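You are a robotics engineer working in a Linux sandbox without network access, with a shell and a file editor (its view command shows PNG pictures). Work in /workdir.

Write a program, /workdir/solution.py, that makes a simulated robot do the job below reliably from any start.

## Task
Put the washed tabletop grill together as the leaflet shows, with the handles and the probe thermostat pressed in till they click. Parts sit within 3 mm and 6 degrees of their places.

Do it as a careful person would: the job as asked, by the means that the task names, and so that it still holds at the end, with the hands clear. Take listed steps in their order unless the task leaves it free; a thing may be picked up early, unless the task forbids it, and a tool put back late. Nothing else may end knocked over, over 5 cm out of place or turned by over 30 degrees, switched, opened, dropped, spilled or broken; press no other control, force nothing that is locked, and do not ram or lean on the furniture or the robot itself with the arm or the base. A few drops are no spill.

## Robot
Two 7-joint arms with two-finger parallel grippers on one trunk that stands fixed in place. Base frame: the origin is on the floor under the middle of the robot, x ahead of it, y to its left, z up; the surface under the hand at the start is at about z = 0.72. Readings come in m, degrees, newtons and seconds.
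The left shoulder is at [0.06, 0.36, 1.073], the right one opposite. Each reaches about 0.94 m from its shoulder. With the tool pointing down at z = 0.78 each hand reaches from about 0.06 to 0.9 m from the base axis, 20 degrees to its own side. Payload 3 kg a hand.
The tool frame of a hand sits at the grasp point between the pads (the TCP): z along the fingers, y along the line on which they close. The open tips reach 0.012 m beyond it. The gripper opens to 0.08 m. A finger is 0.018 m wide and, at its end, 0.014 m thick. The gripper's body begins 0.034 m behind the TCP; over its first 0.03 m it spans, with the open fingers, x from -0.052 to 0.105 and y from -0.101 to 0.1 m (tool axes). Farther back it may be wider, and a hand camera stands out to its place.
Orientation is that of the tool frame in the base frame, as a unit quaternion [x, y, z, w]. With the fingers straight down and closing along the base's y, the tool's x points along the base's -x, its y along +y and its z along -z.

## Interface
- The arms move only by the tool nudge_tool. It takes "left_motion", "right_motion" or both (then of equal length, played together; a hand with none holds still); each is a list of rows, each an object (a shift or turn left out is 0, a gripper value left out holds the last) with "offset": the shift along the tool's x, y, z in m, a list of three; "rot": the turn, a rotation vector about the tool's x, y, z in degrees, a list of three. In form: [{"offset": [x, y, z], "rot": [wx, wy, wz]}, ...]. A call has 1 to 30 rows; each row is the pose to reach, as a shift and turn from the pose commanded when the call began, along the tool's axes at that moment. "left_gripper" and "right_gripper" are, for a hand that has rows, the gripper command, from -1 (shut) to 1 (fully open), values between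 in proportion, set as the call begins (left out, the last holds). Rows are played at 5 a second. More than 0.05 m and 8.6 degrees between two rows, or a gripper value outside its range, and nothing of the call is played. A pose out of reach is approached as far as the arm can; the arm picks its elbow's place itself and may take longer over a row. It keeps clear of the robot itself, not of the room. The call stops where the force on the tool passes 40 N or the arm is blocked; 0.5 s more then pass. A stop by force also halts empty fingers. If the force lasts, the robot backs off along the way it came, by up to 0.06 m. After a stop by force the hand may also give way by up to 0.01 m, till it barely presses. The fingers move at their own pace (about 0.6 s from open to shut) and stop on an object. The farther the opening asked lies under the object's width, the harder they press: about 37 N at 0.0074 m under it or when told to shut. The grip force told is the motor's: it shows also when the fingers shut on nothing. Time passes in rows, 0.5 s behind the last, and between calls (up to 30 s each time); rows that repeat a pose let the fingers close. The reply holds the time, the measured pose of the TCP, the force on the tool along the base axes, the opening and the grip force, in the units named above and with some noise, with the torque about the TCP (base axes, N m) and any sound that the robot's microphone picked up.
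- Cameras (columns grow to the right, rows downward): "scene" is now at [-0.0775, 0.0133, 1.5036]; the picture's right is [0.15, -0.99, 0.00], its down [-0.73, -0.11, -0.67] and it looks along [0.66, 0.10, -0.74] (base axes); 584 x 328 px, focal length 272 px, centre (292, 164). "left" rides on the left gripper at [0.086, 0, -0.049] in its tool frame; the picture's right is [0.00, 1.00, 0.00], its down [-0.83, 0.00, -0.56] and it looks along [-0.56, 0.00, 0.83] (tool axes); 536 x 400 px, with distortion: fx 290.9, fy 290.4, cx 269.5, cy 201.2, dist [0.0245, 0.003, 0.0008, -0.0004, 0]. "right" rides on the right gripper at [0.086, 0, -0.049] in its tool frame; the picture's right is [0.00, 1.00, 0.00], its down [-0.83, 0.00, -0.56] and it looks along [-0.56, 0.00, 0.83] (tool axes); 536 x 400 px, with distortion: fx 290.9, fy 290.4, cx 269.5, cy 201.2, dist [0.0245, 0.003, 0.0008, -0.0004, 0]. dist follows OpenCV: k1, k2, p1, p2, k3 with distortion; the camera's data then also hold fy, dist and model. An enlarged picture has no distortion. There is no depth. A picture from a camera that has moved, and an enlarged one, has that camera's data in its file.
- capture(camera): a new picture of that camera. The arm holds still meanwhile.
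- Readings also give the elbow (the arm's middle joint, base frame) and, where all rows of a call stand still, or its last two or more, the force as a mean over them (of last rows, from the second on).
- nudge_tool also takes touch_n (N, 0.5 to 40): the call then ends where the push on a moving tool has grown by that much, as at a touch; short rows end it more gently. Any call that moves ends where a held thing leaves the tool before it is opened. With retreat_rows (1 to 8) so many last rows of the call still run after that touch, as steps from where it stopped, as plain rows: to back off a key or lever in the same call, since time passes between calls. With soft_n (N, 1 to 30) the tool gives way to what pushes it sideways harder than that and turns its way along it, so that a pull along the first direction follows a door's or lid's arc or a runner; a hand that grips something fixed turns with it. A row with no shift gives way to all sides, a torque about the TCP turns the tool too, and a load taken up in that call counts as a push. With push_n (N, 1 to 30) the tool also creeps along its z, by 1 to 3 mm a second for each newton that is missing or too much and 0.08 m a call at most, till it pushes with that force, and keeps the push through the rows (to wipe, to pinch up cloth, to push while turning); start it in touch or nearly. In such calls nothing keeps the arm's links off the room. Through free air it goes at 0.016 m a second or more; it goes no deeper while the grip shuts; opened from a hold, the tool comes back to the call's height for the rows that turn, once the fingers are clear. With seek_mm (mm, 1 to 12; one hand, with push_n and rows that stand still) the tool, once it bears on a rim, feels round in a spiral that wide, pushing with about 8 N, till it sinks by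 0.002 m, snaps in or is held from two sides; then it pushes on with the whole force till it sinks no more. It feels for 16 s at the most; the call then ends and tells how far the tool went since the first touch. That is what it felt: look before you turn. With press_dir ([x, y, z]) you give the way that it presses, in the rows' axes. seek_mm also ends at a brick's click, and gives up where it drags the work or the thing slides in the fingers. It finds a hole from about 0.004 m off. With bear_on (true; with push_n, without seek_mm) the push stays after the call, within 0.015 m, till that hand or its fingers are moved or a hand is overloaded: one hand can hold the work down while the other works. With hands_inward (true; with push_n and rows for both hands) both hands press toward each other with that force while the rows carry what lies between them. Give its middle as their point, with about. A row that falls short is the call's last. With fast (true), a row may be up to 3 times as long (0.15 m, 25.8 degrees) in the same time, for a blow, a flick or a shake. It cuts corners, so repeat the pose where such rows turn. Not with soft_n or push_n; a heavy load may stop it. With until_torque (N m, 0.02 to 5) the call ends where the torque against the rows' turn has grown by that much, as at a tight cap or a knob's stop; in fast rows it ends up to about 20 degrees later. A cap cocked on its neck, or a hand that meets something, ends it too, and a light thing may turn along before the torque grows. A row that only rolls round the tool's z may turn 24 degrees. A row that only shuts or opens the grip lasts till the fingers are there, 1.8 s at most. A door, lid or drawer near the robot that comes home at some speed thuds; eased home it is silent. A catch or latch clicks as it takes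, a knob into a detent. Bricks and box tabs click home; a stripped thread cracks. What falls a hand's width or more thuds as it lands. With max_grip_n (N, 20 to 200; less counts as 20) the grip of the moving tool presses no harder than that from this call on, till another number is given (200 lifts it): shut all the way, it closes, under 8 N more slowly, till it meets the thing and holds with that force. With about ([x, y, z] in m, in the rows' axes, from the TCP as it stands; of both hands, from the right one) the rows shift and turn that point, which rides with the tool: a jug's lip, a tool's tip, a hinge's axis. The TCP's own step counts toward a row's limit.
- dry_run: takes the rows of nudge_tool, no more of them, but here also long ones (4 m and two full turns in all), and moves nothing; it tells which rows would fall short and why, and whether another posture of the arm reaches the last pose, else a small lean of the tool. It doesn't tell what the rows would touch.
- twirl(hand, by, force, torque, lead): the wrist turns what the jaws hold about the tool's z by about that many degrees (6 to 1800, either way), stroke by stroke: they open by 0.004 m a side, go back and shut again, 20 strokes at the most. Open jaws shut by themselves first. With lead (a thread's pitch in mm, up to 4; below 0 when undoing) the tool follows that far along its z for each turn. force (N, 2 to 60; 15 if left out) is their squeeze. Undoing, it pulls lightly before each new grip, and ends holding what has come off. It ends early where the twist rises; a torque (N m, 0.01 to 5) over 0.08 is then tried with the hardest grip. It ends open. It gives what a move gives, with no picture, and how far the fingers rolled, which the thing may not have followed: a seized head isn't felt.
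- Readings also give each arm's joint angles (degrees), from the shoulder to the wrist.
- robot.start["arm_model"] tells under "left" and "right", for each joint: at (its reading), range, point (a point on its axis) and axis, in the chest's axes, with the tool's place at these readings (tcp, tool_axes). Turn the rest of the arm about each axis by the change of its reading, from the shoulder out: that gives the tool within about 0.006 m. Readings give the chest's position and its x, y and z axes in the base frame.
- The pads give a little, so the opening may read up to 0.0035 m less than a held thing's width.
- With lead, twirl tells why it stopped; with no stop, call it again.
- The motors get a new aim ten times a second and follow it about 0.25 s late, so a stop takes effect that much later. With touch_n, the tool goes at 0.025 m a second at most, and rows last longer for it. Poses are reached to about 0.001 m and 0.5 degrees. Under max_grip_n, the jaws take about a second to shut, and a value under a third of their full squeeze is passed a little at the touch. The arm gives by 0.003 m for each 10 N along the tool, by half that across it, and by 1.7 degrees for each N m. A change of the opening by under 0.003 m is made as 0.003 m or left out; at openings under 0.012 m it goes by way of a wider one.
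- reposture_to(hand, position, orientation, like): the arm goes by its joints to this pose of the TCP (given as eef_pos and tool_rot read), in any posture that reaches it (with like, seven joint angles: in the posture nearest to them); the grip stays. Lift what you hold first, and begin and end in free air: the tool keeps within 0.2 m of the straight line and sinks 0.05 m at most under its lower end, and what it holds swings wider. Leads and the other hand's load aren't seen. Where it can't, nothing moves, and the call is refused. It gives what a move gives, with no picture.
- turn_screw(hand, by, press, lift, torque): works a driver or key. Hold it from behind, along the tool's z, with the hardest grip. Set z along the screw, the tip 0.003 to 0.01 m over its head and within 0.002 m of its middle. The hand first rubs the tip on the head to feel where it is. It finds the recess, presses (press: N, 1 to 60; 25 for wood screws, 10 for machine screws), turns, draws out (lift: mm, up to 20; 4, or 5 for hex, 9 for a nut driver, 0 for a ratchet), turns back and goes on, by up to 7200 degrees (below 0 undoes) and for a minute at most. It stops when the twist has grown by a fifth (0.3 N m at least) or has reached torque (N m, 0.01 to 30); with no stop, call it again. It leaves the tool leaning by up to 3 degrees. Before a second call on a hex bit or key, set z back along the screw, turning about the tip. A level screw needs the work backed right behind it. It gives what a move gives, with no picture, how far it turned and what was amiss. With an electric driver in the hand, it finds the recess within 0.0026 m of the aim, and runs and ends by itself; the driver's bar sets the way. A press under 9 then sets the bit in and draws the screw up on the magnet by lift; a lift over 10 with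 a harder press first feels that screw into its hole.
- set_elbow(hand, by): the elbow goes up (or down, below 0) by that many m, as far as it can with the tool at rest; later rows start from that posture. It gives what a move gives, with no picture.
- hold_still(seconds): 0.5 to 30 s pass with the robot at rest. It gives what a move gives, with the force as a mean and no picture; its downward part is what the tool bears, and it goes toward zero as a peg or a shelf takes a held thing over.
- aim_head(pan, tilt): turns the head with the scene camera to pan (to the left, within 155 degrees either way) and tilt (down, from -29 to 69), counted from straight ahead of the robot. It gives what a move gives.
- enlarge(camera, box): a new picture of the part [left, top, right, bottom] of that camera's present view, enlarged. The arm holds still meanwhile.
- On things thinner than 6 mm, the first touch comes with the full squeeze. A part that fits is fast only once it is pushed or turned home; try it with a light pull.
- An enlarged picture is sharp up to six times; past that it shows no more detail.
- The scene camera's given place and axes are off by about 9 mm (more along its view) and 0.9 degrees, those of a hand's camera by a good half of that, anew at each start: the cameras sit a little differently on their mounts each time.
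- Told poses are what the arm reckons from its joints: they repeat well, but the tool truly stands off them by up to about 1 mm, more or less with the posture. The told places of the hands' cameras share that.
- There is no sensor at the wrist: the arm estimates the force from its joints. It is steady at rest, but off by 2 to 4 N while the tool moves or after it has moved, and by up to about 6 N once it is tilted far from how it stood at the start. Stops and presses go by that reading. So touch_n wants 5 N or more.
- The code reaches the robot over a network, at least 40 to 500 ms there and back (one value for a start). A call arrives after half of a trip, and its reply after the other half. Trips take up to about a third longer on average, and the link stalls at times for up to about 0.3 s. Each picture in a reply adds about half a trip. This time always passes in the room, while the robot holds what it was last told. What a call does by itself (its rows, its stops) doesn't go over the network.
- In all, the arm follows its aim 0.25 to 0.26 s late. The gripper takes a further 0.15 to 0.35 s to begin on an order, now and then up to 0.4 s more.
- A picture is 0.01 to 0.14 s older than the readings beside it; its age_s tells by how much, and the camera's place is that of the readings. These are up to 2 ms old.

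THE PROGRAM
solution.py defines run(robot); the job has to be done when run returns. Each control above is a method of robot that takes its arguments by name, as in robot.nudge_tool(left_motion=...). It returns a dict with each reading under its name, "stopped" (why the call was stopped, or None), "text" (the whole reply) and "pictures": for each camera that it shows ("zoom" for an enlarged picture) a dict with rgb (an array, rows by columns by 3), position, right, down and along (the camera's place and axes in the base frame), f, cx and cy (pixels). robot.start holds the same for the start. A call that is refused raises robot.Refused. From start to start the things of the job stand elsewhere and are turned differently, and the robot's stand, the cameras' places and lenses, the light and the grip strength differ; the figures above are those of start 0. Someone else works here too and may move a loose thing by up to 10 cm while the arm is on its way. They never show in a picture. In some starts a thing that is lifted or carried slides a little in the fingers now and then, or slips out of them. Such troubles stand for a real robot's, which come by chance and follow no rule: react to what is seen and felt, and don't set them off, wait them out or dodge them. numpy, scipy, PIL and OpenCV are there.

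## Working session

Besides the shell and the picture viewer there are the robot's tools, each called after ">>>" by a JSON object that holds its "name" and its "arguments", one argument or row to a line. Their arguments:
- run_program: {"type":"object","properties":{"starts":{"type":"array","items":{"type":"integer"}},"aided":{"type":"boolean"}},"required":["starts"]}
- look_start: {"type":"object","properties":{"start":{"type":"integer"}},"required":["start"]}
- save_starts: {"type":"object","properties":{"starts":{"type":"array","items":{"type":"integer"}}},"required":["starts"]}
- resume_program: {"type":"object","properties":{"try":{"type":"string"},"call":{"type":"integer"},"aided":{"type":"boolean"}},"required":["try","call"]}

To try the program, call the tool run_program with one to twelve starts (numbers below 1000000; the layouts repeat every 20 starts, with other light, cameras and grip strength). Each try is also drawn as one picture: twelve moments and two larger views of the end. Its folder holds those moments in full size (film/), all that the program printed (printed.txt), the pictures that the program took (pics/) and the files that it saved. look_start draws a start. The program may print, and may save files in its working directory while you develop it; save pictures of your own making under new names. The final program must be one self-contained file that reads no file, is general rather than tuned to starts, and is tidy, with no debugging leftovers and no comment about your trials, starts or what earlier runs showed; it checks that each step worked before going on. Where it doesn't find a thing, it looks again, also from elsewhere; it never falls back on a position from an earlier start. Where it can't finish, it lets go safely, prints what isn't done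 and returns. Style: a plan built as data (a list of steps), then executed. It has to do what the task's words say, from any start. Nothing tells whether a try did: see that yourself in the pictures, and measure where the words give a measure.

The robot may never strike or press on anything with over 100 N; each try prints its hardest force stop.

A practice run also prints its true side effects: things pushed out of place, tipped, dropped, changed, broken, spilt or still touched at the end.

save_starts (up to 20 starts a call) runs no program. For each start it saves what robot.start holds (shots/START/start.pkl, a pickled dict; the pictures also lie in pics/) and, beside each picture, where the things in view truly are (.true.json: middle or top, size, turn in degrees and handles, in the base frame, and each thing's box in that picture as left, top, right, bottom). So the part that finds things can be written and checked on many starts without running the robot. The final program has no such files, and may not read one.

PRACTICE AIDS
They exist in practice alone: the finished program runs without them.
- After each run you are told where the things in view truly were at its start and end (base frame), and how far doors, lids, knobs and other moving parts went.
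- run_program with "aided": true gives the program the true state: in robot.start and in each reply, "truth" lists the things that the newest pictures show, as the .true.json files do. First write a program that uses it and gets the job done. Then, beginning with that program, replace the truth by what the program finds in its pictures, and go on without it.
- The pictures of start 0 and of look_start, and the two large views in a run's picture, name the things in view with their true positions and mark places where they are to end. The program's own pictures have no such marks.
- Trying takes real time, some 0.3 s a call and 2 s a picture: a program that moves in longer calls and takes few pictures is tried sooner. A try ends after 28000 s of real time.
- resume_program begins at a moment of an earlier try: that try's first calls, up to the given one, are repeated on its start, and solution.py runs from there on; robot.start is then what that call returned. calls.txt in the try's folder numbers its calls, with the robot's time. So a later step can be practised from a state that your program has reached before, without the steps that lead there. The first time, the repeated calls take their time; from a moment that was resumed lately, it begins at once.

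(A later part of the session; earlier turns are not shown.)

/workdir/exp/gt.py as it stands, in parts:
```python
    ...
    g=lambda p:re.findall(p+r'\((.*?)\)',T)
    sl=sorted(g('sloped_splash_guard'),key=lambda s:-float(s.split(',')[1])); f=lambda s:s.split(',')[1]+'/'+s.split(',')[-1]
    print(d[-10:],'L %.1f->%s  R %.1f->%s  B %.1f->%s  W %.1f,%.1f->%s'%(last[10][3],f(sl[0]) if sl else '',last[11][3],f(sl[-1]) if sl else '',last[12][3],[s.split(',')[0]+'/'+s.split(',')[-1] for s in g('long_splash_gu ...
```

```bash
cd /workdir && cat src/d_vision.py
```

```text
# --------------------------------------------------------------------------------------------------------- vision

class View:
    """A picture without distortion. Its camera's told pose is mended by the shared array mount."""

    def __init__(self, picture, mount=None, blockers=()):
        self.rgb = np.ascontiguousarray(picture["rgb"])
        self.smooth = cv2.GaussianBlur(self.rgb.astype(np.float32), (0, 0), 0.7)
        self.focal = picture["f"]
        self.centre = np.array([picture["cx"], picture["cy"]]) - 0.5
        self.size = np.array(self.rgb.shape[1::-1])
        u, _, v = np.linalg.svd(np.c_[picture["right"], picture["down"], picture["along"]])
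        self.told = shift(*picture["position"])
        self.told[:3, :3] = u @ v
        self.mount = np.eye(4) if mount is None else mount
        self.blockers = list(blockers)
        self.usual = float(np.median(self.smooth[::3, ::3].max(2)))
        grain = cv2.Sobel(self.smooth, cv2.CV_32F, 1, 0, scale=1 / 8)
        self.grain = max(float(np.percentile(np.linalg.norm(grain[::3, ::3], axis=2), 30)), 0.3)

    @property
    def pose(self):
        return self.told @ self.mount

    def project(self, points):
        local = apply(inv(self.pose), points)
        return self.focal * local[..., :2] / np.maximum(local[..., 2:], 1e-3) + self.centre

    def shows(self, points, border=4, others=()):
        """Which points lie in the picture and are hidden by nothing that is known."""
        pixels = self.project(points)
        seen = np.all((pixels > border) & (pixels < self.size - 1 - border), -1)
        for shape, pose in self.blockers + list(others):
            back = inv(pose)
            seen[seen] = ~shape.hides(apply(back, self.pose[:3, 3]), apply(back, points[seen]), 0.4 * MM)
        return seen

    def sample(self, pixels, image=None):
        pixels = pixels.astype(np.float32)
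        image = self.smooth if image is None else image
        return cv2.remap(image, pixels[..., 0], pixels[..., 1], cv2.INTER_LINEAR, borderMode=cv2.BORDER_REPLICATE)

    def colours(self, points):
        return self.sample(self.project(np.reshape(points, (1, -1, 3))))[0]

    def ground(self, pixels, height):
        """Where the rays through the pixels meet a level plane."""
        pixels = np.atleast_2d(pixels)
        rays = np.c_[(pixels - self.centre) / self.focal, np.ones(len(pixels))] @ self.pose[:3, :3].T
        return self.pose[:3, 3] + rays * ((height - self.pose[2, 3]) / np.minimum(rays[:, 2:], -0.05))


class Edges:
    """The edges of a shape that a view should show, and the picture's contrast across each of them.

    Offsets are counted in pixels, or in steps of FINEST where the pixels are finer than the shapes are exact.
    """
    STEP, FINEST = 0.5, 0.4 * MM

    def __init__(self, view, shape, pose, reach, others=()):
        to_camera = inv(view.pose) @ pose
        eye = inv(to_camera)[:3, 3]
        points, tangents, bright, marks = shape.outline(eye, pose[2, :3])
        seen = np.linalg.norm(np.cross(unit(points - eye), tangents), axis=1) > 0.25
        seen[seen] = view.shows(apply(pose, points[seen]), others=others)
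        seen[seen] = ~shape.hides(eye, points[seen], -0.12 * MM)
        self.index, self.count = np.flatnonzero(seen), int(seen.sum())
        points, tangents, bright, self.marks = points[seen], tangents[seen], bright[seen], marks[seen]
        self.pixels = view.project(apply(pose, points))
        along = unit(view.project(apply(pose, points + tangents * 1e-4)) - self.pixels)
        self.normals = along[:, ::-1] * (-1, 1)
        local = apply(to_camera, points)
        coarse = np.maximum(self.FINEST * view.focal / local[:, 2:], 1)
        pull = np.c_[self.normals, -np.sum(self.normals * local[:, :2], 1) / local[:, 2]]
        pull *= view.focal / local[:, 2:] / coarse
        self.by_camera = -np.c_[pull, np.cross(local, pull)]
        pull = pull @ to_camera[:3, :3]
        self.by_pose = np.c_[pull, np.cross(points, pull)]
        self.polarity = np.sign(np.round(np.sum(pull * bright, 1), 6))
        self.floor = 1.2 * view.grain + 0.8
        self.offsets = np.arange(-int(reach / self.STEP) - 1, int(reach / self.STEP) + 2) * self.STEP
        self.contrast = np.zeros((self.count, len(self.offsets)))
        if self.count:
            across = np.r_[self.offsets - self.STEP, self.offsets[-2:] + self.STEP]
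            line = self.pixels[:, None] + across[:, None] * (coarse * self.normals)[:, None]
            colour = sum(view.sample(line + k * (coarse * along)[:, None]) for k in (-1.5, 0, 1.5)) / 3
            change = (colour[:, 2:] - colour[:, :-2]) / (2 * self.STEP)
            self.contrast = np.linalg.norm(change, axis=2)
            self.contrast[change.sum(2) * self.polarity[:, None] < 0] = 0

    def response(self):
        return self.contrast ** 2 / (self.contrast ** 2 + (2.5 * self.floor) ** 2)

    def nearest(self, width):
        """For each edge point the offset of the best edge near it, in pixels, and how clear that edge is."""
        c = self.contrast
        peaks = (c[:, 1:-1] >= c[:, :-2]) & (c[:, 1:-1] > c[:, 2:]) & (c[:, 1:-1] > self.floor)
        merit = peaks * np.sqrt(c[:, 1:-1]) * np.exp(-0.5 * (self.offsets[1:-1] / width) ** 2)
        rows, best = np.arange(self.count), merit.argmax(1) + 1
        left, top, right = (c[rows, best + k] for k in (-1, 0, 1))
        part = np.clip(0.5 * (left - right) / np.minimum(left - 2 * top + right, -1e-6), -0.5, 0.5)
        return self.offsets[best] + part * self.STEP, peaks.any(1) * self.response()[rows, best]

    def weigh(self, width):
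        """Offsets, and weights for them that fade where an edge lies farther off than width."""
        offsets, clear = self.nearest(width)
        return offsets, clear / (1 + (2 * offsets / width) ** 2) ** 2


@dataclass
class Fit:
    pose: np.ndarray
    score: float = 0.0
    count: int = 0          # how many edge points it rests on
    views: int = 0          # how many views show enough of them
    all_round: float = 0.0  # the score of the edges that run in the direction in which it is least


def coarse_fit(shape, pose, views, doubt, others):
    """The pose within the doubt at which the edges meet the most contrast."""
    rng = np.random.default_rng(0)
    probes = [Edges(view, shape, pose, 0, others) for view in views]
    reaches = [min(2.5 * np.percentile(np.linalg.norm(e.by_pose @ doubt, axis=1), 90) + 3, 70) if e.count else 0
               for e in probes]
    if max(reaches) < 5:
        return pose
    found = [Edges(view, shape, pose, max(reaches), others) for view in views]
    response = np.vstack([e.response() for e in found])
    slopes = np.vstack([e.by_pose for e in found]) @ doubt / Edges.STEP
    keep = np.linspace(0, len(response) - 1, min(len(response), 400)).astype(int)
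    response, slopes = response[keep], slopes[keep]
    response -= gaussian_filter1d(response, 12, axis=1, mode="nearest") * 0.7
    middle, rows = response.shape[1] // 2, np.arange(len(response))
    steps = np.vstack([np.zeros(6), rng.normal(size=(3000, 6)) * 1.1])
    for blur, scatter in zip(np.geomspace(max(max(reaches) / 8, 1.2), 1.2, 5), np.geomspace(0.4, 0.04, 5)):
        blurred = gaussian_filter1d(response, blur, axis=1, mode="nearest")
        at = np.clip(np.rint(steps @ slopes.T).astype(int) + middle, 0, 2 * middle)
        merit = blurred[rows, at].mean(1) * (1 - 0.004 * np.sum(steps ** 2, 1))
        best = steps[np.argsort(-merit)[:25]]
        steps = np.vstack([best, np.repeat(best, 40, 0) + rng.normal(size=(1000, 6)) * scatter])
    return pose @ as_pose(doubt @ best[0])


def fit(shape, pose, views, doubt, others=()):
    """Fits a shape's edges to the views, beginning at a pose that may be off by the doubt."""
    start, trust = pose, np.linalg.inv(doubt @ doubt.T)
    pose = coarse_fit(shape, pose, views, doubt, others)
    for width in (3.0, 2.0, 1.5, 1.2, 1.0, 1.0):
        matrix, vector = trust.copy(), -trust @ as_step(inv(start) @ pose)
        hits, marks, least = [], [], []
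        for view in views:
            edges = Edges(view, shape, pose, 2 * width + 0.5, others)
            offsets, weights = edges.weigh(width)
            weights *= min(1, 100 / max(edges.count, 1))
            matrix += edges.by_pose.T @ (edges.by_pose * weights[:, None])
            vector += edges.by_pose.T @ (weights * offsets)
            hits.append(edges.nearest(width)[1] * np.exp(-(offsets / 1.3) ** 4))
            marks.append(edges.marks > 0)
            met, all_ = (edges.normals.T @ (edges.normals * np.c_[share]) for share in (hits[-1], [1]))
            least.append(eigh(met, all_ + 3 * np.eye(2), eigvals_only=True)[0])
        pose = pose @ as_pose(np.linalg.solve(matrix, vector))
    showing, hits, marks = sum(len(each) > 25 for each in hits), np.concatenate(hits), np.concatenate(marks)
    weights = 1 + marks * 0.3 * len(hits) / max(marks.sum(), 8)
    return Fit(pose, hits @ weights / max(weights.sum(), 30), len(hits), showing, np.mean(least))


def best_fit(shape, pose, views, doubt, wider, others, last=None):
    """A fit within the doubt, or, where this is clearly better, within so many times that round the last pose."""
    near = fit(shape, pose, views, doubt, others)
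    if near.score > 0.85:
        return near
    far = fit(shape, pose if last is None else last, views, doubt * wider, others)
    return far if far.score > near.score + 0.07 else near


def edge_maps(view, centre, half, step):
    """For the picture laid flat on a level grid: how well edges answer in 24 directions, by their sign or not."""
    axis = (np.arange(4 * half + 2) - 2 * half - 0.5) * step / 2
    pixels = view.project(np.stack([*np.meshgrid(axis, axis), np.zeros((len(axis),) * 2)], -1) + centre)
    inside = np.all((pixels > 2) & (pixels < view.size - 3), -1)
    pitch = step / 2 * view.focal / np.linalg.norm(view.pose[:3, 3] - centre)
    flat = view.sample(pixels, cv2.GaussianBlur(view.smooth, (0, 0), max(0.4 * pitch, 0.3)))
    dx, dy = (cv2.Sobel(flat, cv2.CV_32F, k, 1 - k, scale=1 / 8 / pitch) for k in (1, 0))
    dx, dy, power, *double = (cv2.resize(inside * image.sum(2), None, fx=0.5, fy=0.5, interpolation=cv2.INTER_AREA)
                              for image in (dx, dy, dx * dx + dy * dy, dx * dx - dy * dy, 2 * dx * dy))
    double = double / (power + (1.5 + 1.5 * view.grain) ** 2)

    @functools.cache
    def answer(signed, sector):
        angle = sector * np.pi / 12
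        edge = np.maximum(double[0] * np.cos(2 * angle) + double[1] * np.sin(2 * angle), 0).astype(np.float32)
        if signed:
            edge *= dx * np.cos(angle) + dy * np.sin(angle) > 0
        return cv2.GaussianBlur(edge, (0, 0), 0.8) - 0.7 * cv2.blur(edge, (13, 13))
    return answer


def search(view, shape, rest, centre, radius, grid, sweep=360.0, keep=5):
    """Candidates for a shape's pose, found by sliding the edges that show from above over the picture laid flat.

    rest is the shape's pose on its support. It is turned about the upright through the sweep, in degrees, and moved
    within the radius round the centre; grid is the step in millimetres.
    """
    points, tangents, bright, _ = shape.outline(apply(inv(rest), Z), rest[2, :3])
    eyes = [apply(inv(rest), (x, y, 1)) for x, y in itertools.product((0.2, -0.2), repeat=2)]
    used = sum(shape.hides(eye, points, -0.12 * MM) for eye in eyes) <= 1
    points, tangents, bright = apply(rest, points), tangents @ rest[:3, :3].T, bright @ rest[:3, :3].T
    used = np.flatnonzero(used & (abs(tangents[:, 2]) < 0.7))
    used = used[np.linspace(0, len(used) - 1, min(len(used), 130)).astype(int)]
    points, tangents, bright = points[used], tangents[used], bright[used]
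    signed = np.linalg.norm(bright[:, :2], axis=1) > 0.3
    facing = np.where(signed, np.arctan2(bright[:, 1], bright[:, 0]), np.arctan2(tangents[:, 0], -tangents[:, 1]))
    sides = np.where(abs(tangents[:, 0]) > abs(tangents[:, 1]), points[:, 1] > 0, 2 + (points[:, 0] > 0))

    step, extent = grid * MM, np.linalg.norm(points[:, :2], axis=1).max()
    inner, margin = int(radius / step), int(extent / step) + 2
    levels = np.rint((points[:, 2].max() - points[:, 2]) / (3.5 * step)).astype(int)
    maps = {level: edge_maps(view, centre + Z * points[levels == level, 2].mean(), inner + margin, step)
            for level in set(levels)}

    size, turns = 2 * inner + 1, int(np.radians(sweep) * extent / (1.6 * step)) + 1
    best, best_yaw = np.full((size, size), -1, np.float32), np.zeros((size, size))
    for yaw in ((np.arange(turns) + 0.5) / turns - 0.5) * sweep:
        offsets = np.rint(apply(turn(z=yaw), points)[:, :2] / step).astype(int) + margin
        sectors = np.rint((facing + np.radians(yaw)) * 12 / np.pi).astype(int) % np.where(signed, 24, 12)
        sums = np.zeros((4, size, size), np.float32)
        for (i, j), side, level, sign, sector in zip(offsets, sides, levels, signed, sectors):
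            sums[side] += maps[level](sign, sector)[j:j + size, i:i + size]
        total = np.sqrt(np.maximum(sums, 0)).sum(0)
        best_yaw[total > best] = yaw
        np.maximum(best, total, out=best)
    rows, columns = np.nonzero((best == cv2.dilate(best, np.ones((7, 7)))) & (best > 0))
    order = np.argsort(-best[rows, columns])[:keep]
    return [shift(*centre) @ shift((i - inner) * step, (j - inner) * step) @ turn(z=best_yaw[j, i]) @ rest
            for j, i in zip(rows[order], columns[order])]


def calibrate(pad_view, shape, pose, doubt, views, sightings):
    """Finds how a camera truly sits on its hand, from views of one standing shape and a view of the pads.

    sightings are the shape's poses as each view alone gives them. The views' shared mount is changed in place.
    Returns the shape's pose, a factor for the focal length, and how far the views stray from their told poses.
    """
    mount, start, factor, pads_show = pad_view.mount, pose, 1.0, False
    told = [view.told for view in (pad_view, *views)]
    for view, sighting in zip(views, sightings):
        view.told = pose @ inv(sighting) @ view.told
    views = [pad_view, *views]
    allowed = np.diag(block_diag(doubt, spread(6, 6, 9, 1, 1, 1), 0.005, spread(0.1, 0.1, 0.1, 0.15, 0.15, 0.15),
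                                 *[spread(0.6, 0.6, 0.6, 0.08, 0.08, 0.08)] * len(sightings)))
    for stage, width in enumerate((3.0, 3.0, 2.0, 2.0, 2.0, 1.5, 1.2, 1.0, 1.0)):
        if stage == 3:
            pads = fit(PADS, pad_view.tool, [pad_view], spread(1.5, 1.5, 2, 0.1, 0.1, 0.2))
            pads_show = pads.score > 0.65 and apart(pads.pose, pad_view.tool)[0] < 6 * MM
            pad_view.told = pad_view.tool @ inv(pads.pose) @ pad_view.told
        state = np.concatenate([as_step(inv(start) @ pose), as_step(mount), [factor - 1]]
                               + [as_step(inv(first) @ view.told) for first, view in zip(told, views)])
        matrix, vector = np.diag(allowed ** -2), -state / allowed ** 2
        for i, view in list(enumerate(views))[not pads_show:]:
            edges = Edges(view, shape, pose, 2 * width + 0.5) if i else Edges(view, PADS, view.tool, 2 * width + 0.5)
            offsets, weights = edges.weigh(width)
            slopes = np.zeros((edges.count, len(allowed)))
            slopes[:, 0:6] = edges.by_pose * (i > 0)
            slopes[:, 6:12] = slopes[:, 13 + 6 * i:19 + 6 * i] = edges.by_camera
            slopes[:, 12] = np.sum((edges.pixels - view.centre) * edges.normals, 1)
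            matrix += 4 * slopes.T @ (slopes * weights[:, None])
            vector += 4 * slopes.T @ (weights * offsets)
        step = np.linalg.solve(matrix, vector)
        pose, mount[:], factor = pose @ as_pose(step[0:6]), mount @ as_pose(step[6:12]), factor * (1 + step[12])
        for i, view in enumerate(views):
            view.told = view.told @ as_pose(step[13 + 6 * i:19 + 6 * i])
            view.focal *= 1 + step[12]
    return pose, factor, max(apart(first, view.told)[0] for first, view in zip(told, views))
```

View /workdir/tmp/a.png

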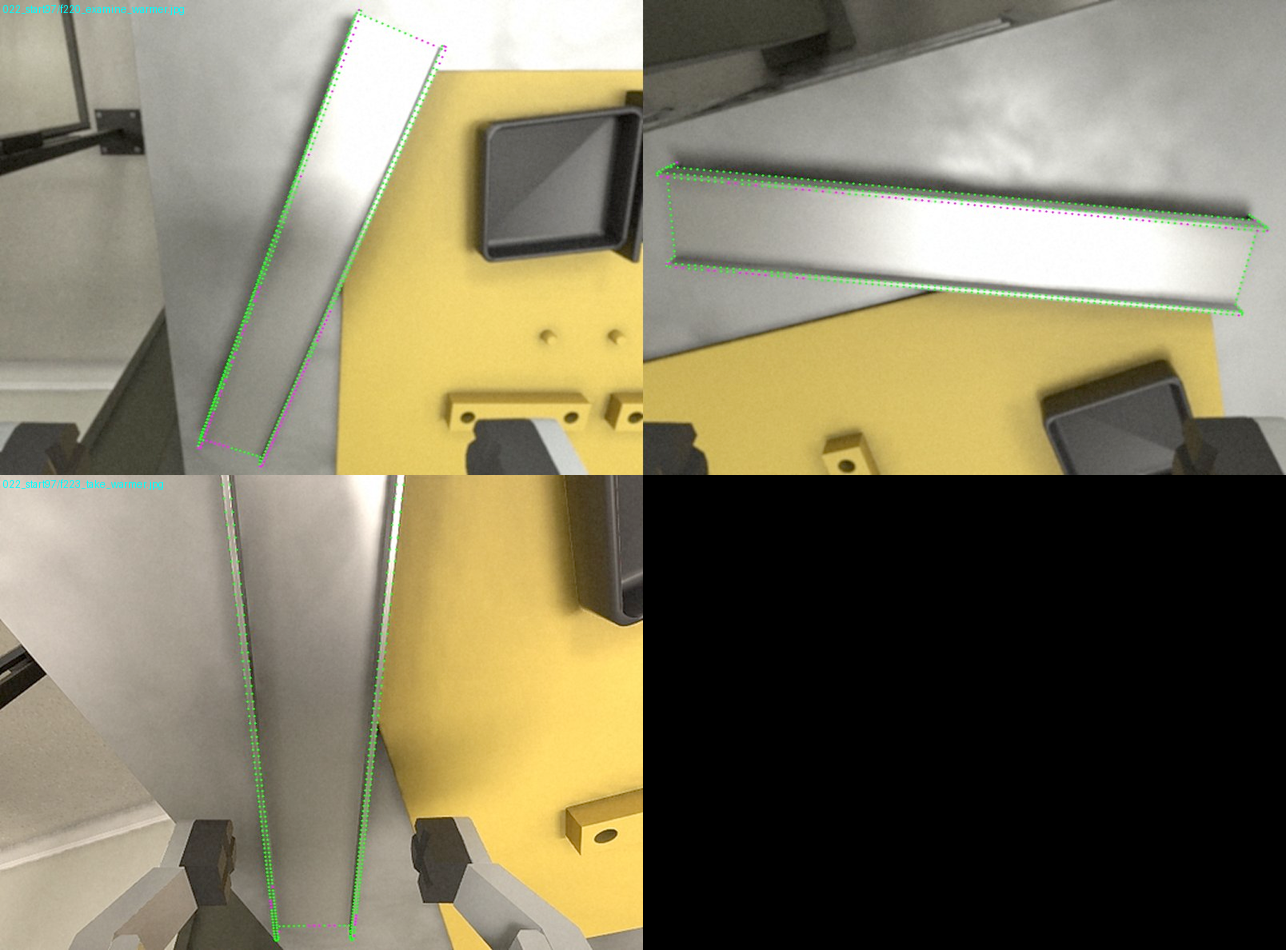

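```bash
cd /workdir && for d in runs/021_* runs/022_*; do echo -n "$(basename $d) "; grep -h "^TRUTH" $d/log.txt | tr ' ' '\n' | grep -i "guard\|warm" | sed 's/splash_guard//; s/_(/(/; s/bun_//' | tr '\n' ' '; echo; done | cut -c1-200
```

```text
021_start80 warmer(43,-1,106|-90,0) long(91,1,79|-90,3) sloped(6,127,79|0,4) sloped(5,-128,79|0,1) 
021_start81 warmer(43,0,106|-90,0) long(91,2,79|-90,4) sloped(3,127,79|0,4) sloped(6,-129,79|0,1) 
021_start82 warmer(44,1,106|90,0) long(91,-1,79|-90,2) sloped(4,128,79|0,1) sloped(5,-127,79|0,4) 
021_start83 warmer(-28,-516,13|-19,1) long(192,-34,39|-94,4) sloped(167,-32,39|-94,4) sloped(142,-31,39|-94,4) 
021_start84 warmer(44,1,106|90,0) long(91,0,79|-90,3) sloped(5,127,79|0,3) sloped(5,-127,79|0,3) 
021_start85 warmer(42,4,106|90,0) long(91,0,79|-90,3) sloped(4,129,79|0,0) sloped(4,-126,79|0,6) 
021_start86 warmer(43,4,106|-90,0) long(91,-1,79|-90,3) sloped(5,129,79|0,1) sloped(5,-126,79|0,6) 
021_start87 warmer(43,-1,106|-90,0) long(91,0,79|-90,3) sloped(4,126,79|0,6) sloped(4,-127,79|0,3) 
021_start88 warmer(43,-1,106|-90,0) long(91,-1,79|90,3) sloped(5,127,79|0,3) sloped(6,-128,79|0,2) 
021_start89 warmer(43,0,106|-90,0) long(91,1,79|-90,2) sloped(5,127,79|0,3) sloped(6,-128,79|0,2) 
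021_start90 warmer(44,2,106|-90,0) long(91,-1,79|-90,3) sloped(6,128,79|0,1) sloped(6,-127,79|0,4) 
021_start91 warmer(43,0,106|-90,0) long(90,1,79|-90,2) sloped(5,127,79|0,2) sloped(5,-128,79|0,1) 
022_start82 warmer(43,2,106|-90,0) long(90,0,79|-90,2) sloped(5,128,79|0,1) sloped(5,-127,79|0,4) 
022_start83 warmer(43,-1,106|-90,0) long(90,0,79|-90,3) sloped(4,127,79|0,2) sloped(5,-128,79|0,1) 
022_start85 warmer(42,0,106|90,0) long(91,-1,79|-90,4) sloped(5,127,79|0,2) sloped(4,-128,79|0,1) 
022_start86 warmer(43,1,106|-90,0) long(91,-1,79|-90,2) sloped(4,127,79|0,3) sloped(6,-128,79|0,2) 
022_start92 warmer(44,1,106|90,0) long(91,-1,79|-90,2) sloped(5,128,79|0,1) sloped(5,-128,79|0,3) 
022_start93 warmer(42,1,106|-90,0) long(91,1,79|-90,2) sloped(5,128,79|0,1) sloped(5,-127,79|0,3) 
022_start94 warmer(43,0,106|90,0) long(91,0,79|-90,2) sloped(6,128,79|0,2) sloped(6,-128,79|0,2) 
022_start95 warmer(44,0,106|90,0) long(90,0,79|-90,2) sloped(6,127,79|0,3) sloped(4,-128,79|0,1) 
022_start96 warmer(44,0,106|90,0) long(91,-1,79|-90,3) sloped(6,127,79|0,4) sloped(5,-129,79|0,0) 
022_start97 warmer(43,-1,106|90,0) long(91,-1,79|-90,3) sloped(6,127,79|0,5) sloped(5,-128,79|0,1) 
022_start98 warmer(42,-1,106|90,0) long(92,-1,79|-90,6) sloped(6,127,79|0,4) sloped(4,-128,79|0,0) 
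022_start99 warmer(43,-1,106|-90,0) long(91,0,79|-90,3) sloped(7,127,79|0,3) sloped(6,-128,79|0,1) 
```

```bash
cd /workdir && cat src/e_arm.py
```

```text
# ----------------------------------------------------------------------------------------------------------- arms

class Camera:
    """A camera on a carrier: a hand, or for the head camera the robot's base."""

    def __init__(self, robot, name, carrier):
        self.robot, self.name = robot, name
        self.first = View(robot.start["pictures"][name])
        self.place = inv(carrier) @ self.first.told
        self.mount = np.eye(4)
        self.focal_scale = 1.0

    def picture(self, carrier, points=None, most=5.0):
        frame = self.first.size
        low, high = np.zeros(2), frame.astype(float)
        if points is not None:
            local = apply(inv(carrier @ self.place @ self.mount), points)
            pixels = self.first.focal * local[:, :2] / np.maximum(local[:, 2:], 0.02) + self.first.centre
            pixels = np.clip(pixels, low, high)
            size = frame * np.clip(np.max((np.ptp(pixels, axis=0) + 10) / frame), 1 / most, 1)
            low = np.clip((pixels.min(0) + pixels.max(0) - size) / 2, 0, frame - size)
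            high = low + size
        box = [int(round(v)) for v in (*low, *high)]
        view = View(self.robot.enlarge(camera=self.name, box=box)["pictures"]["zoom"], self.mount)
        view.focal *= self.focal_scale
        return view


class Arm:
    """One arm with its hand and camera. Moves are given as poses of the tool in the base frame."""
    ROW_SHIFT, ROW_TURN = 0.044, 7.8

    def __init__(self, robot, name):
        self.robot, self.name = robot, name
        self.side = 1 if name == "left" else -1
        self.reply = robot.start
        model = robot.start["arm_model"][name]
        chest = shift(*robot.start["chest position"])
        chest[:3, :3] = np.array(robot.start["chest axes"]).T
        tool = shift(*model["tcp"])
        tool[:3, :3] = Rotation.from_matrix(np.array(model["tool_axes"]).T).as_matrix()
        self.rest_tool = chest @ tool
        self.rest_angles = np.array(model["at"])
        self.points = apply(chest, model["point"])
        self.axes = unit(np.array(model["axis"])) @ chest[:3, :3].T
        self.limits = np.array(model["range"])
        self.camera = Camera(robot, name, self.pose)
        self.aim = None                 # the commanded pose, while the tool is pressed away from it
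        self.load = None                # the part in the fingers
        self.hold = None                # how it was grasped
        self.grip = None                # its pose in the tool's frame
        self.clicked = False
        self.home = shift(0.42, 0.46 * self.side, 1.02) @ DOWN

    # kinematics

    def forward(self, angles):
        """The tool's pose, and the points and axes of the joints."""
        moved, points, axes = np.eye(4), np.zeros((7, 3)), np.zeros((7, 3))
        for i, change in enumerate(np.radians(angles - self.rest_angles)):
            points[i], axes[i] = moved[:3, :3] @ self.points[i] + moved[:3, 3], moved[:3, :3] @ self.axes[i]
            joint = np.eye(4)
            joint[:3, :3] = cv2.Rodrigues(self.axes[i] * change)[0]
            joint[:3, 3] = self.points[i] - joint[:3, :3] @ self.points[i]
            moved = moved @ joint
        return moved @ self.rest_tool, points, axes

    def solve(self, pose):
        """The joint angles that reach a pose with the elbow up, or None."""
        towards = pose[:3, 3] - 0.2 * pose[:3, 2] - self.points[0]
        if np.linalg.norm(towards) > 0.83:
            return None
        swing = np.degrees(np.arctan2(towards[1], towards[0])) * self.axes[0, 2]
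        angles = np.array([swing, 20.0, 0.0, 110.0, 0.0, 50.0, 0.0])
        reached, _, axes = self.forward(angles)
        rest = Rotation.from_matrix(pose[:3, :3] @ reached[:3, :3].T).as_quat()
        angles[6] = np.degrees(2 * np.arctan2(rest[:3] @ axes[6], rest[3]))
        pull = np.array([0, 0, 1, 0, 0.08, 0, 0]) * 3e-5
        for _ in range(30):
            reached, points, axes = self.forward(angles)
            error = np.r_[pose[:3, 3] - reached[:3, 3], cv2.Rodrigues(pose[:3, :3] @ reached[:3, :3].T)[0].ravel()]
            if np.linalg.norm(error) < 2e-4:
                middle = self.limits[6].mean()
                angles[6] = (angles[6] - middle + 180) % 360 - 180 + middle
                return angles
            slopes = np.c_[np.cross(axes, reached[:3, 3] - points), axes]
            step = np.linalg.solve(slopes @ slopes.T + np.diag(pull + 5e-6), slopes @ error - pull * np.radians(angles))
            angles += np.degrees(step) * min(1, 0.5 / np.abs(step).max())
            angles[3] = max(angles[3], 29.0)
        return None

    def strain(self, pose):
        """How awkward a pose is: near zero where it is easy, infinite where it is not to be used."""
        angles = self.solve(pose)
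        if angles is None:
            return np.inf
        room = np.minimum(angles - self.limits[:, 0], self.limits[:, 1] - angles)
        margins = np.array([room.min() - 3, (angles[3] - 38) * 0.8, angles[5] + 10, (115 - abs(angles[4])) * 0.6])
        return np.inf if margins.min() < 0 else float(np.sum((np.maximum(25 - margins, 0) / 12) ** 2))

    # readings

    @property
    def pose(self):
        pose = shift(*self.reply[self.name + "_eef_pos"])
        pose[:3, :3] = Rotation.from_quat(self.reply[self.name + "_tool_rot"]).as_matrix()
        return pose

    @property
    def angles(self):
        return np.array(self.reply[self.name + "_joint angles"])

    @property
    def force(self):
        return np.array(self.reply[self.name + "_wrist_force"])

    @property
    def opening(self):
        return self.reply[self.name + "_finger_gap"] / MM

    @property
    def squeezes(self):
        return self.reply[self.name + "_gripper_force"] > 5

    def bodies(self, tool, gap=None):
        """The hand at a pose, with what it holds."""
        hand = [(finger_shape(round(self.opening if gap is None else gap)), tool), (PALM, tool)]
        return hand + ([(self.load.kind.shape, tool @ self.grip)] if self.load else [])

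    def limbs(self):
        """The upper arm and the forearm where they are now."""
        shape, points = Shape(1000), self.forward(self.angles)[1] / MM
        shape.rod(points[1], points[3], 150)
        shape.rod(points[3], points[5], 130)
        return shape, np.eye(4)

    # moves

    def note(self, reply):
        """Takes in the reply to a move; returns why the move was stopped, if it was."""
        self.reply, self.aim = reply, None
        self.clicked |= bool(re.search(r"heard:.*(snap|click)", reply["text"]))
        if self.load:
            self.load.pose = self.pose @ self.grip
            if "left the tool" in (reply["stopped"] or ""):
                part, self.load = self.load, None
                raise Lost(part, "slipped out of the fingers")
        return reply["stopped"]

    def play(self, poses, gap=None, **options):
        """Plays one call of rows; returns why it was stopped, if it was."""
        back = inv(self.pose if self.aim is None else self.aim)
        steps = [as_step(back @ pose) for pose in poses]
        options[self.name + "_motion"] = [{"offset": s[:3].tolist(), "rot": np.degrees(s[3:]).tolist()} for s in steps]
        if gap is not None:
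            options[self.name + "_gripper"] = float(np.clip(2 * gap / OPEN - 1, -1, 1))
        try:
            stopped = self.note(self.robot.nudge_tool(**options))
        except self.robot.Refused as refusal:
            raise Trouble("a move of the %s hand was refused (%s)" % (self.name, refusal))
        pressed = np.linalg.norm(self.force) > 9 and apart(self.pose, poses[-1])[0] < 0.015
        if pressed and not stopped and "push_n" not in options:
            self.aim = poses[-1]
        return stopped

    def pace(self, path, speed=1.0):
        """Rows along a list of poses, which begin and end gently."""
        path = [self.pose] + list(path)
        steps = [as_step(inv(a) @ b) for a, b in zip(path, path[1:])]
        sizes = [max(np.linalg.norm(s[:3]) / self.ROW_SHIFT, np.degrees(np.linalg.norm(s[3:])) / self.ROW_TURN, 1e-6)
                 for s in steps]
        marks = np.r_[0, np.cumsum(sizes)] / speed
        count = int(np.ceil(marks[-1] + 1))
        strides = np.ones(count)
        strides[[0, -1]] = 0.5
        poses = []
        for at in np.cumsum(strides) / strides.sum() * marks[-1]:
            i = min(np.searchsorted(marks, at, "right") - 1, len(steps) - 1)
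            poses.append(path[i] @ as_pose(steps[i] * (at - marks[i]) / (marks[i + 1] - marks[i])))
        return poses

    def go(self, *path, speed=1.0, gap=None, rest=1, **options):
        """Moves along straight pieces through the poses; returns why it was stopped, if it was."""
        poses = self.pace(path, speed) + [path[-1]] * rest
        while poses:
            count = len(poses) if len(poses) <= 30 and self.short_turn(poses) else 20
            part, poses = poses[:count], poses[count:]
            stopped = self.play(part, gap, **options)
            if stopped:
                return stopped
            distance, angle = apart(self.pose, part[-1])
            if poses and (distance > 0.004 or angle > 0.5):
                if distance > 0.02 or angle > 5:
                    return "fell short"
                poses.insert(0, part[-1])
        return None

    def short_turn(self, poses):
        return max(apart(self.pose, pose)[1] for pose in poses) < 170

    def move(self, *path, **options):
        """Like go, for a way that has to be free."""
        stopped = self.go(*path, **options)
        if stopped:
            raise Trouble("the %s hand could not go on (%s)" % (self.name, stopped))

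    def settle(self, pose):
        """Goes gently to a pose, and once more if the joints have stuck short of it."""
        for _ in range(2):
            self.move(pose, speed=0.3)
            distance, angle = apart(self.pose, pose)
            if distance < 1 * MM and angle < 0.6:
                break

    def feel(self, pose, force, stride=1.2, expected=np.inf):
        """Creeps to a pose, by so many millimetres a row, till it is there or the push has grown by the force.

        The felt force is noisy, so a touch that comes more than the expected millimetres early is tried again.
        """
        stopped = self.go(pose, speed=stride * MM / self.ROW_SHIFT, touch_n=force)
        if stopped and apart(self.pose, pose)[0] > expected * MM:
            return self.feel(pose, force + 1, stride)
        return stopped

    def seek(self, direction, force):
        """Feels round for the opening that the held part has missed, and pushes it in."""
        self.play([self.pose] * 3, push_n=force, seek_mm=4, press_dir=(direction @ self.pose[:3, :3]).tolist())

    def swing(self, tool, start, end):
        """Tips a hanging part up or down, from one share of its angle to another; tool is the pose at the first."""
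        if not self.hold.hang:
            return tool
        level = tool @ self.grip @ inv(self.hold.tip(start))
        path = [level @ self.hold.tip(share) @ inv(self.grip) for share in np.linspace(start, end, 8)]
        self.go(*path[1:], speed=0.25, touch_n=20)
        return path[-1]

    def set_gap(self, gap):
        self.play([self.pose] * 4, gap)

    def route(self, pose, height):
        """A path at a height from over the tool to over a pose, on which the wrist turns as its joints allow."""
        start, goal = self.solve(self.pose), self.solve(pose)
        if goal is None:
            raise Trouble("a pose is out of the %s arm's reach" % self.name)
        start = self.angles if start is None else start
        a, b = self.pose[:3, 3], pose[:3, 3]
        a, b = np.r_[a[:2], max(a[2], height)], np.r_[b[:2], max(b[2], height)]
        first, last = (inv(self.forward(angles)[0]) @ end for angles, end in ((start, self.pose), (goal, pose)))
        path = []
        for share in np.linspace(0, 1, 9):
            between = self.forward(start + (goal - start) * share)[0]
            between = between @ as_pose(as_step(first) * (1 - share) + as_step(last) * share)
            if self.load and self.hold.hang:
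                between = turn(z=heading(between) - heading(self.pose)) @ self.pose
            between[:3, 3] = a + (b - a) * share
            path.append(between)
        return path

    def raise_elbow(self):
        """Brings the elbow back up if it has swung to a side."""
        angles = self.solve(self.pose)
        if angles is None:
            return
        if np.linalg.norm(self.forward(angles)[1][3] - self.forward(self.angles)[1][3]) > 0.06:
            self.note(self.robot.set_elbow(hand=self.name, by=0.2))

    # pictures

    def viewpoint(self, target, bearing, slant, distance, roll=0.0):
        """The tool pose from which the camera looks at a target, along a bearing and a slant from straight down."""
        eye = shift(*target) @ turn(z=bearing) @ turn(y=-slant) @ turn(z=90) @ turn(x=180) @ turn(z=roll)
        return eye @ shift(z=-distance) @ inv(self.camera.place @ self.camera.mount)

    def picture(self, points=None):
        """An enlarged picture that takes in the points, or the camera's whole view."""
        view = self.camera.picture(self.pose, points)
        view.tool = view.told @ inv(self.camera.place)
        view.blockers = [(finger_shape(round(self.opening)), view.tool)]
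        return view
```

```bash
cd /workdir && python3 exp/gt.py 'runs/02[12]_*' | cut -c1-170; cat exp/gt.py | head -30
```

```text
21_start80 L 2.1->127/4  R -2.4->-128/1  B -3.0->['91/3']  W -0.8,0.2->['43,-1,106']  [-0.  -0.8 -1.7] 
21_start81 L 2.3->127/4  R -2.1->-129/1  B -7.0->['91/4']  W 0.6,0.2->['43,0,106']  [ 0.   0.1 -0.2] 
22_start82 L 1.9->128/1  R -3.2->-127/4  B -1.1->['90/2']  W 1.2,-1.4->['43,2,106']  [-0.4  1.3 -0.2] 
21_start82 L 2.4->128/1  R -2.5->-127/4  B -2.2->['91/2']  W 0.8,0.6->['44,1,106']  [ 0.4 -0.3 -0.6] 
22_start83 L 2.3->127/2  R -1.8->-128/1  B -2.3->['90/3']  W -0.2,-0.4->['43,-1,106']  [ 0.5 -0.5 -0.1] 
21_start84 L 2.4->127/3  R -2.9->-127/3  B -2.5->['91/3']  W 1.6,0.9->['44,1,106']  [ 0.2  1.5 -0.7] 
21_start85 L 3.0->129/0  R -2.0->-126/6  B 2.0->['91/3']  W -1.0,1.8->['42,4,106']  [-0.1  0.7 -0.6] 
22_start85 L 2.0->127/2  R -1.7->-128/1  B -2.7->['91/4']  W -0.8,0.6->['42,0,106']  [-0.2  0.3  0.5] 
21_start86 L 2.1->129/1  R -2.4->-126/6  B -1.2->['91/3']  W -0.2,2.4->['43,4,106']  [ 0.2  1.5 -0.3] 
22_start86 L 2.8->127/3  R -2.0->-128/2  B -2.1->['91/2']  W -0.2,1.4->['43,1,106']  [ 0.2  0.3 -0.3] 
21_start87 L 3.0->126/6  R -2.5->-127/3  B -2.3->['91/3']  W -0.5,0.8->['43,-1,106']  [ 0.1 -0.2  0.4] 
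21_start88 L 2.4->127/3  R -2.1->-128/2  B 2.6->['91/3']  W -2.1,0.6->['43,-1,106']  [ 0.7  0.2 -0.9] 
21_start89 L 2.6->127/3  R -2.5->-128/2  B -2.2->['91/2']  W 0.2,-0.6->['43,0,106']  [ 0.8  0.8 -0.3] 
21_start90 L 2.2->128/1  R -2.8->-127/4  B -2.4->['91/3']  W -1.1,-1.2->['44,2,106']  [ 0.   0.2 -0.1] 
21_start91 L 2.1->127/2  R -1.9->-128/1  B -2.2->['90/2']  W -0.0,-0.1->['43,0,106']  [ 0.8  0.5 -0.5] 
22_start92 L 1.6->128/1  R -2.4->-128/3  B -1.6->['91/2']  W 1.2,0.7->['44,1,106']  [ 0.1 -0.2  0.1] 
22_start93 L 1.9->128/1  R -2.7->-127/3  B -2.3->['91/2']  W -1.0,-0.0->['42,1,106']  [-0.4 -0.1 -0.1] 
22_start94 L 2.1->128/2  R -2.0->-128/2  B -2.3->['91/2']  W -0.7,0.4->['43,0,106']  [0.3 0.1 0.7] 
22_start95 L 2.4->127/3  R -1.5->-128/1  B -1.8->['90/2']  W 0.1,0.2->['44,0,106']  [ 0.7 -0.1  0.3] 
22_start96 L 2.4->127/4  R -1.6->-129/0  B -2.3->['91/3']  W -0.1,0.5->['44,0,106']  [-0.   0.2  0. ] 
22_start97 L 3.4->127/5  R -2.3->-128/1  B -2.4->['91/3']  W -0.4,0.7->['43,-1,106']  [-0.3  0.2 -0. ] 
22_start98 L 2.8->127/4  R -1.5->-128/0  B -2.8->['92/6']  W -1.2,0.1->['42,-1,106']  [-0.4 -0.1 -0. ] 
22_start99 L 2.6->127/3  R -1.9->-128/1  B 2.5->['91/3']  W 0.6,-0.4->['43,-1,106']  [0.7 0.3 0.6] 
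import sys,glob,re
# verify lean of guards and warmer offset vs truth
for d in sorted(glob.glob(sys.argv[1]),key=lambda d:int(d.split('start')[1])):
    L=open(d+'/log.txt').read().split('\n'); last={}; ins={}; st=None; T=''
    for l in L:
        if l.startswith('STEP'): st=int(l.split()[1])
        if st in(10,11,12,13) and '_verify_' in l and 'housing ' not in l.split('moved')[0]:
            last[st]=[float(x) for x in re.search(r'moved \[(.*?)\]',l).group(1).split()]
        if st==13 and 'INSERT' in l: ins=l.split('off')[1].split('cl')[0]
        if l.startswith('TRUTH'): T=l
    if 13 not in last: continue
    g=lambda p:re.findall(p+r'\((.*?)\)',T)
    sl=sorted(g('sloped_splash_guard'),key=lambda s:-float(s.split(',')[1])); f=lambda s:s.split(',')[1]+'/'+s.split(',')[-1]
    print(d[-10:],'L %.1f->%s  R %.1f->%s  B %.1f->%s  W %.1f,%.1f->%s'%(last[10][3],f(sl[0]) if sl else '',last[11][3],f(sl[-1]) if sl else '',last[12][3],[s.split(',')[0]+'/'+s.split(',')[-1] for s in g('long_splash_guard')],*last[13][:2],[s.split('|')[0] for s in g('bun_warmer')]),ins)
```

```bash
cd /workdir && cat src/a_head.py | sed -n 1,112p; cat tmp/ed.py; grep -ln "PLAN" exp/*.py dev.py 2>/dev/null
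```

```text
"""Assembles the tabletop grill shown on the leaflet.

Every part is known by its shape. The hand cameras find it on the table, measure it in the fingers and measure the
place where it belongs; the steps of the leaflet are the list PLAN at the end of this file.
Lengths are in metres and angles in degrees, except that shapes and their places are given in millimetres.
"""
import copy
import functools
import itertools
import re
from dataclasses import dataclass, field

import cv2
import numpy as np
from scipy.linalg import block_diag, eigh
from scipy.ndimage import gaussian_filter1d
from scipy.spatial.transform import Rotation

MM = 0.001
X, Y, Z = np.eye(3)
OPEN = 80.0             # the widest opening of a hand, mm
TABLE_HEIGHT = 0.72


class Trouble(Exception):
    """A step did not go as planned."""


class Lost(Trouble):
    """A part is not where it should be."""

    def __init__(self, part, how):
        super().__init__("the %s %s" % (part.kind.name, how))
        self.part = part


# ---------------------------------------------------------------------------------------------------------- poses

def turn(x=0.0, y=0.0, z=0.0):
    """The pose of a pure turn, given as a rotation vector in degrees."""
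    pose = np.eye(4)
    pose[:3, :3] = cv2.Rodrigues(np.radians([float(x), float(y), float(z)]))[0]
    return pose


def shift(x=0.0, y=0.0, z=0.0):
    pose = np.eye(4)
    pose[:3, 3] = x, y, z
    return pose


def mm(x=0.0, y=0.0, z=0.0):
    return shift(x * MM, y * MM, z * MM)


def inv(pose):
    out = np.eye(4)
    out[:3, :3] = pose[:3, :3].T
    out[:3, 3] = -pose[:3, :3].T @ pose[:3, 3]
    return out


def apply(pose, points):
    return np.asarray(points) @ pose[:3, :3].T + pose[:3, 3]


def unit(v):
    return v / np.maximum(np.linalg.norm(v, axis=-1, keepdims=True), 1e-12)


def as_pose(step):
    """The pose for six numbers: a shift and a rotation vector in radians."""
    return shift(*step[:3]) @ turn(*np.degrees(step[3:6]))


def as_step(pose):
    return np.r_[pose[:3, 3], Rotation.from_matrix(pose[:3, :3]).as_rotvec()]


def apart(a, b):
    """The distance and the angle between two poses."""
    step = as_step(inv(a) @ b)
    return np.linalg.norm(step[:3]), np.degrees(np.linalg.norm(step[3:]))


def heading(pose):
    return np.degrees(np.arctan2(pose[1, 0], pose[0, 0]))


def lean(pose):
    return np.degrees(np.arccos(np.clip(abs(pose[2, 2]), 0, 1)))


def spread(x, y, z, roll, pitch, yaw, about=np.eye(4)):
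    """How far a pose may be off: millimetres along, and degrees round, the axes of a frame given in that pose."""
    axes, point = about[:3, :3], about[:3, 3]
    steps = np.block([[axes, np.cross(point, axes.T).T], [np.zeros((3, 3)), axes]])
    return steps * np.r_[np.array([x, y, z]) * MM, np.radians([roll, pitch, yaw])]


def around(centre, radius):
    """Points that span the room round a centre."""
    return np.array(centre) + radius * np.vstack([np.eye(3), -np.eye(3)]) * (1, 1, 0.4)


def turns(*angles, axis=Z):
    return [turn(*axis * angle) for angle in angles]


DOWN = turn(y=180)


def sub(f,a,b,n=1):
    f='/workdir/src/'+f if '/' not in f else f
    s=open(f).read(); assert s.count(a)>=1,(f,a); assert n==0 or s.count(a)==1,('many',f,a); open(f,'w').write(s.replace(a,b))
exp/drops.py
exp/e10.py
exp/e11.py
exp/e9.py
exp/fd.py
exp/fd3.py
exp/mc.py
exp/plan1.py
exp/trace.py
```

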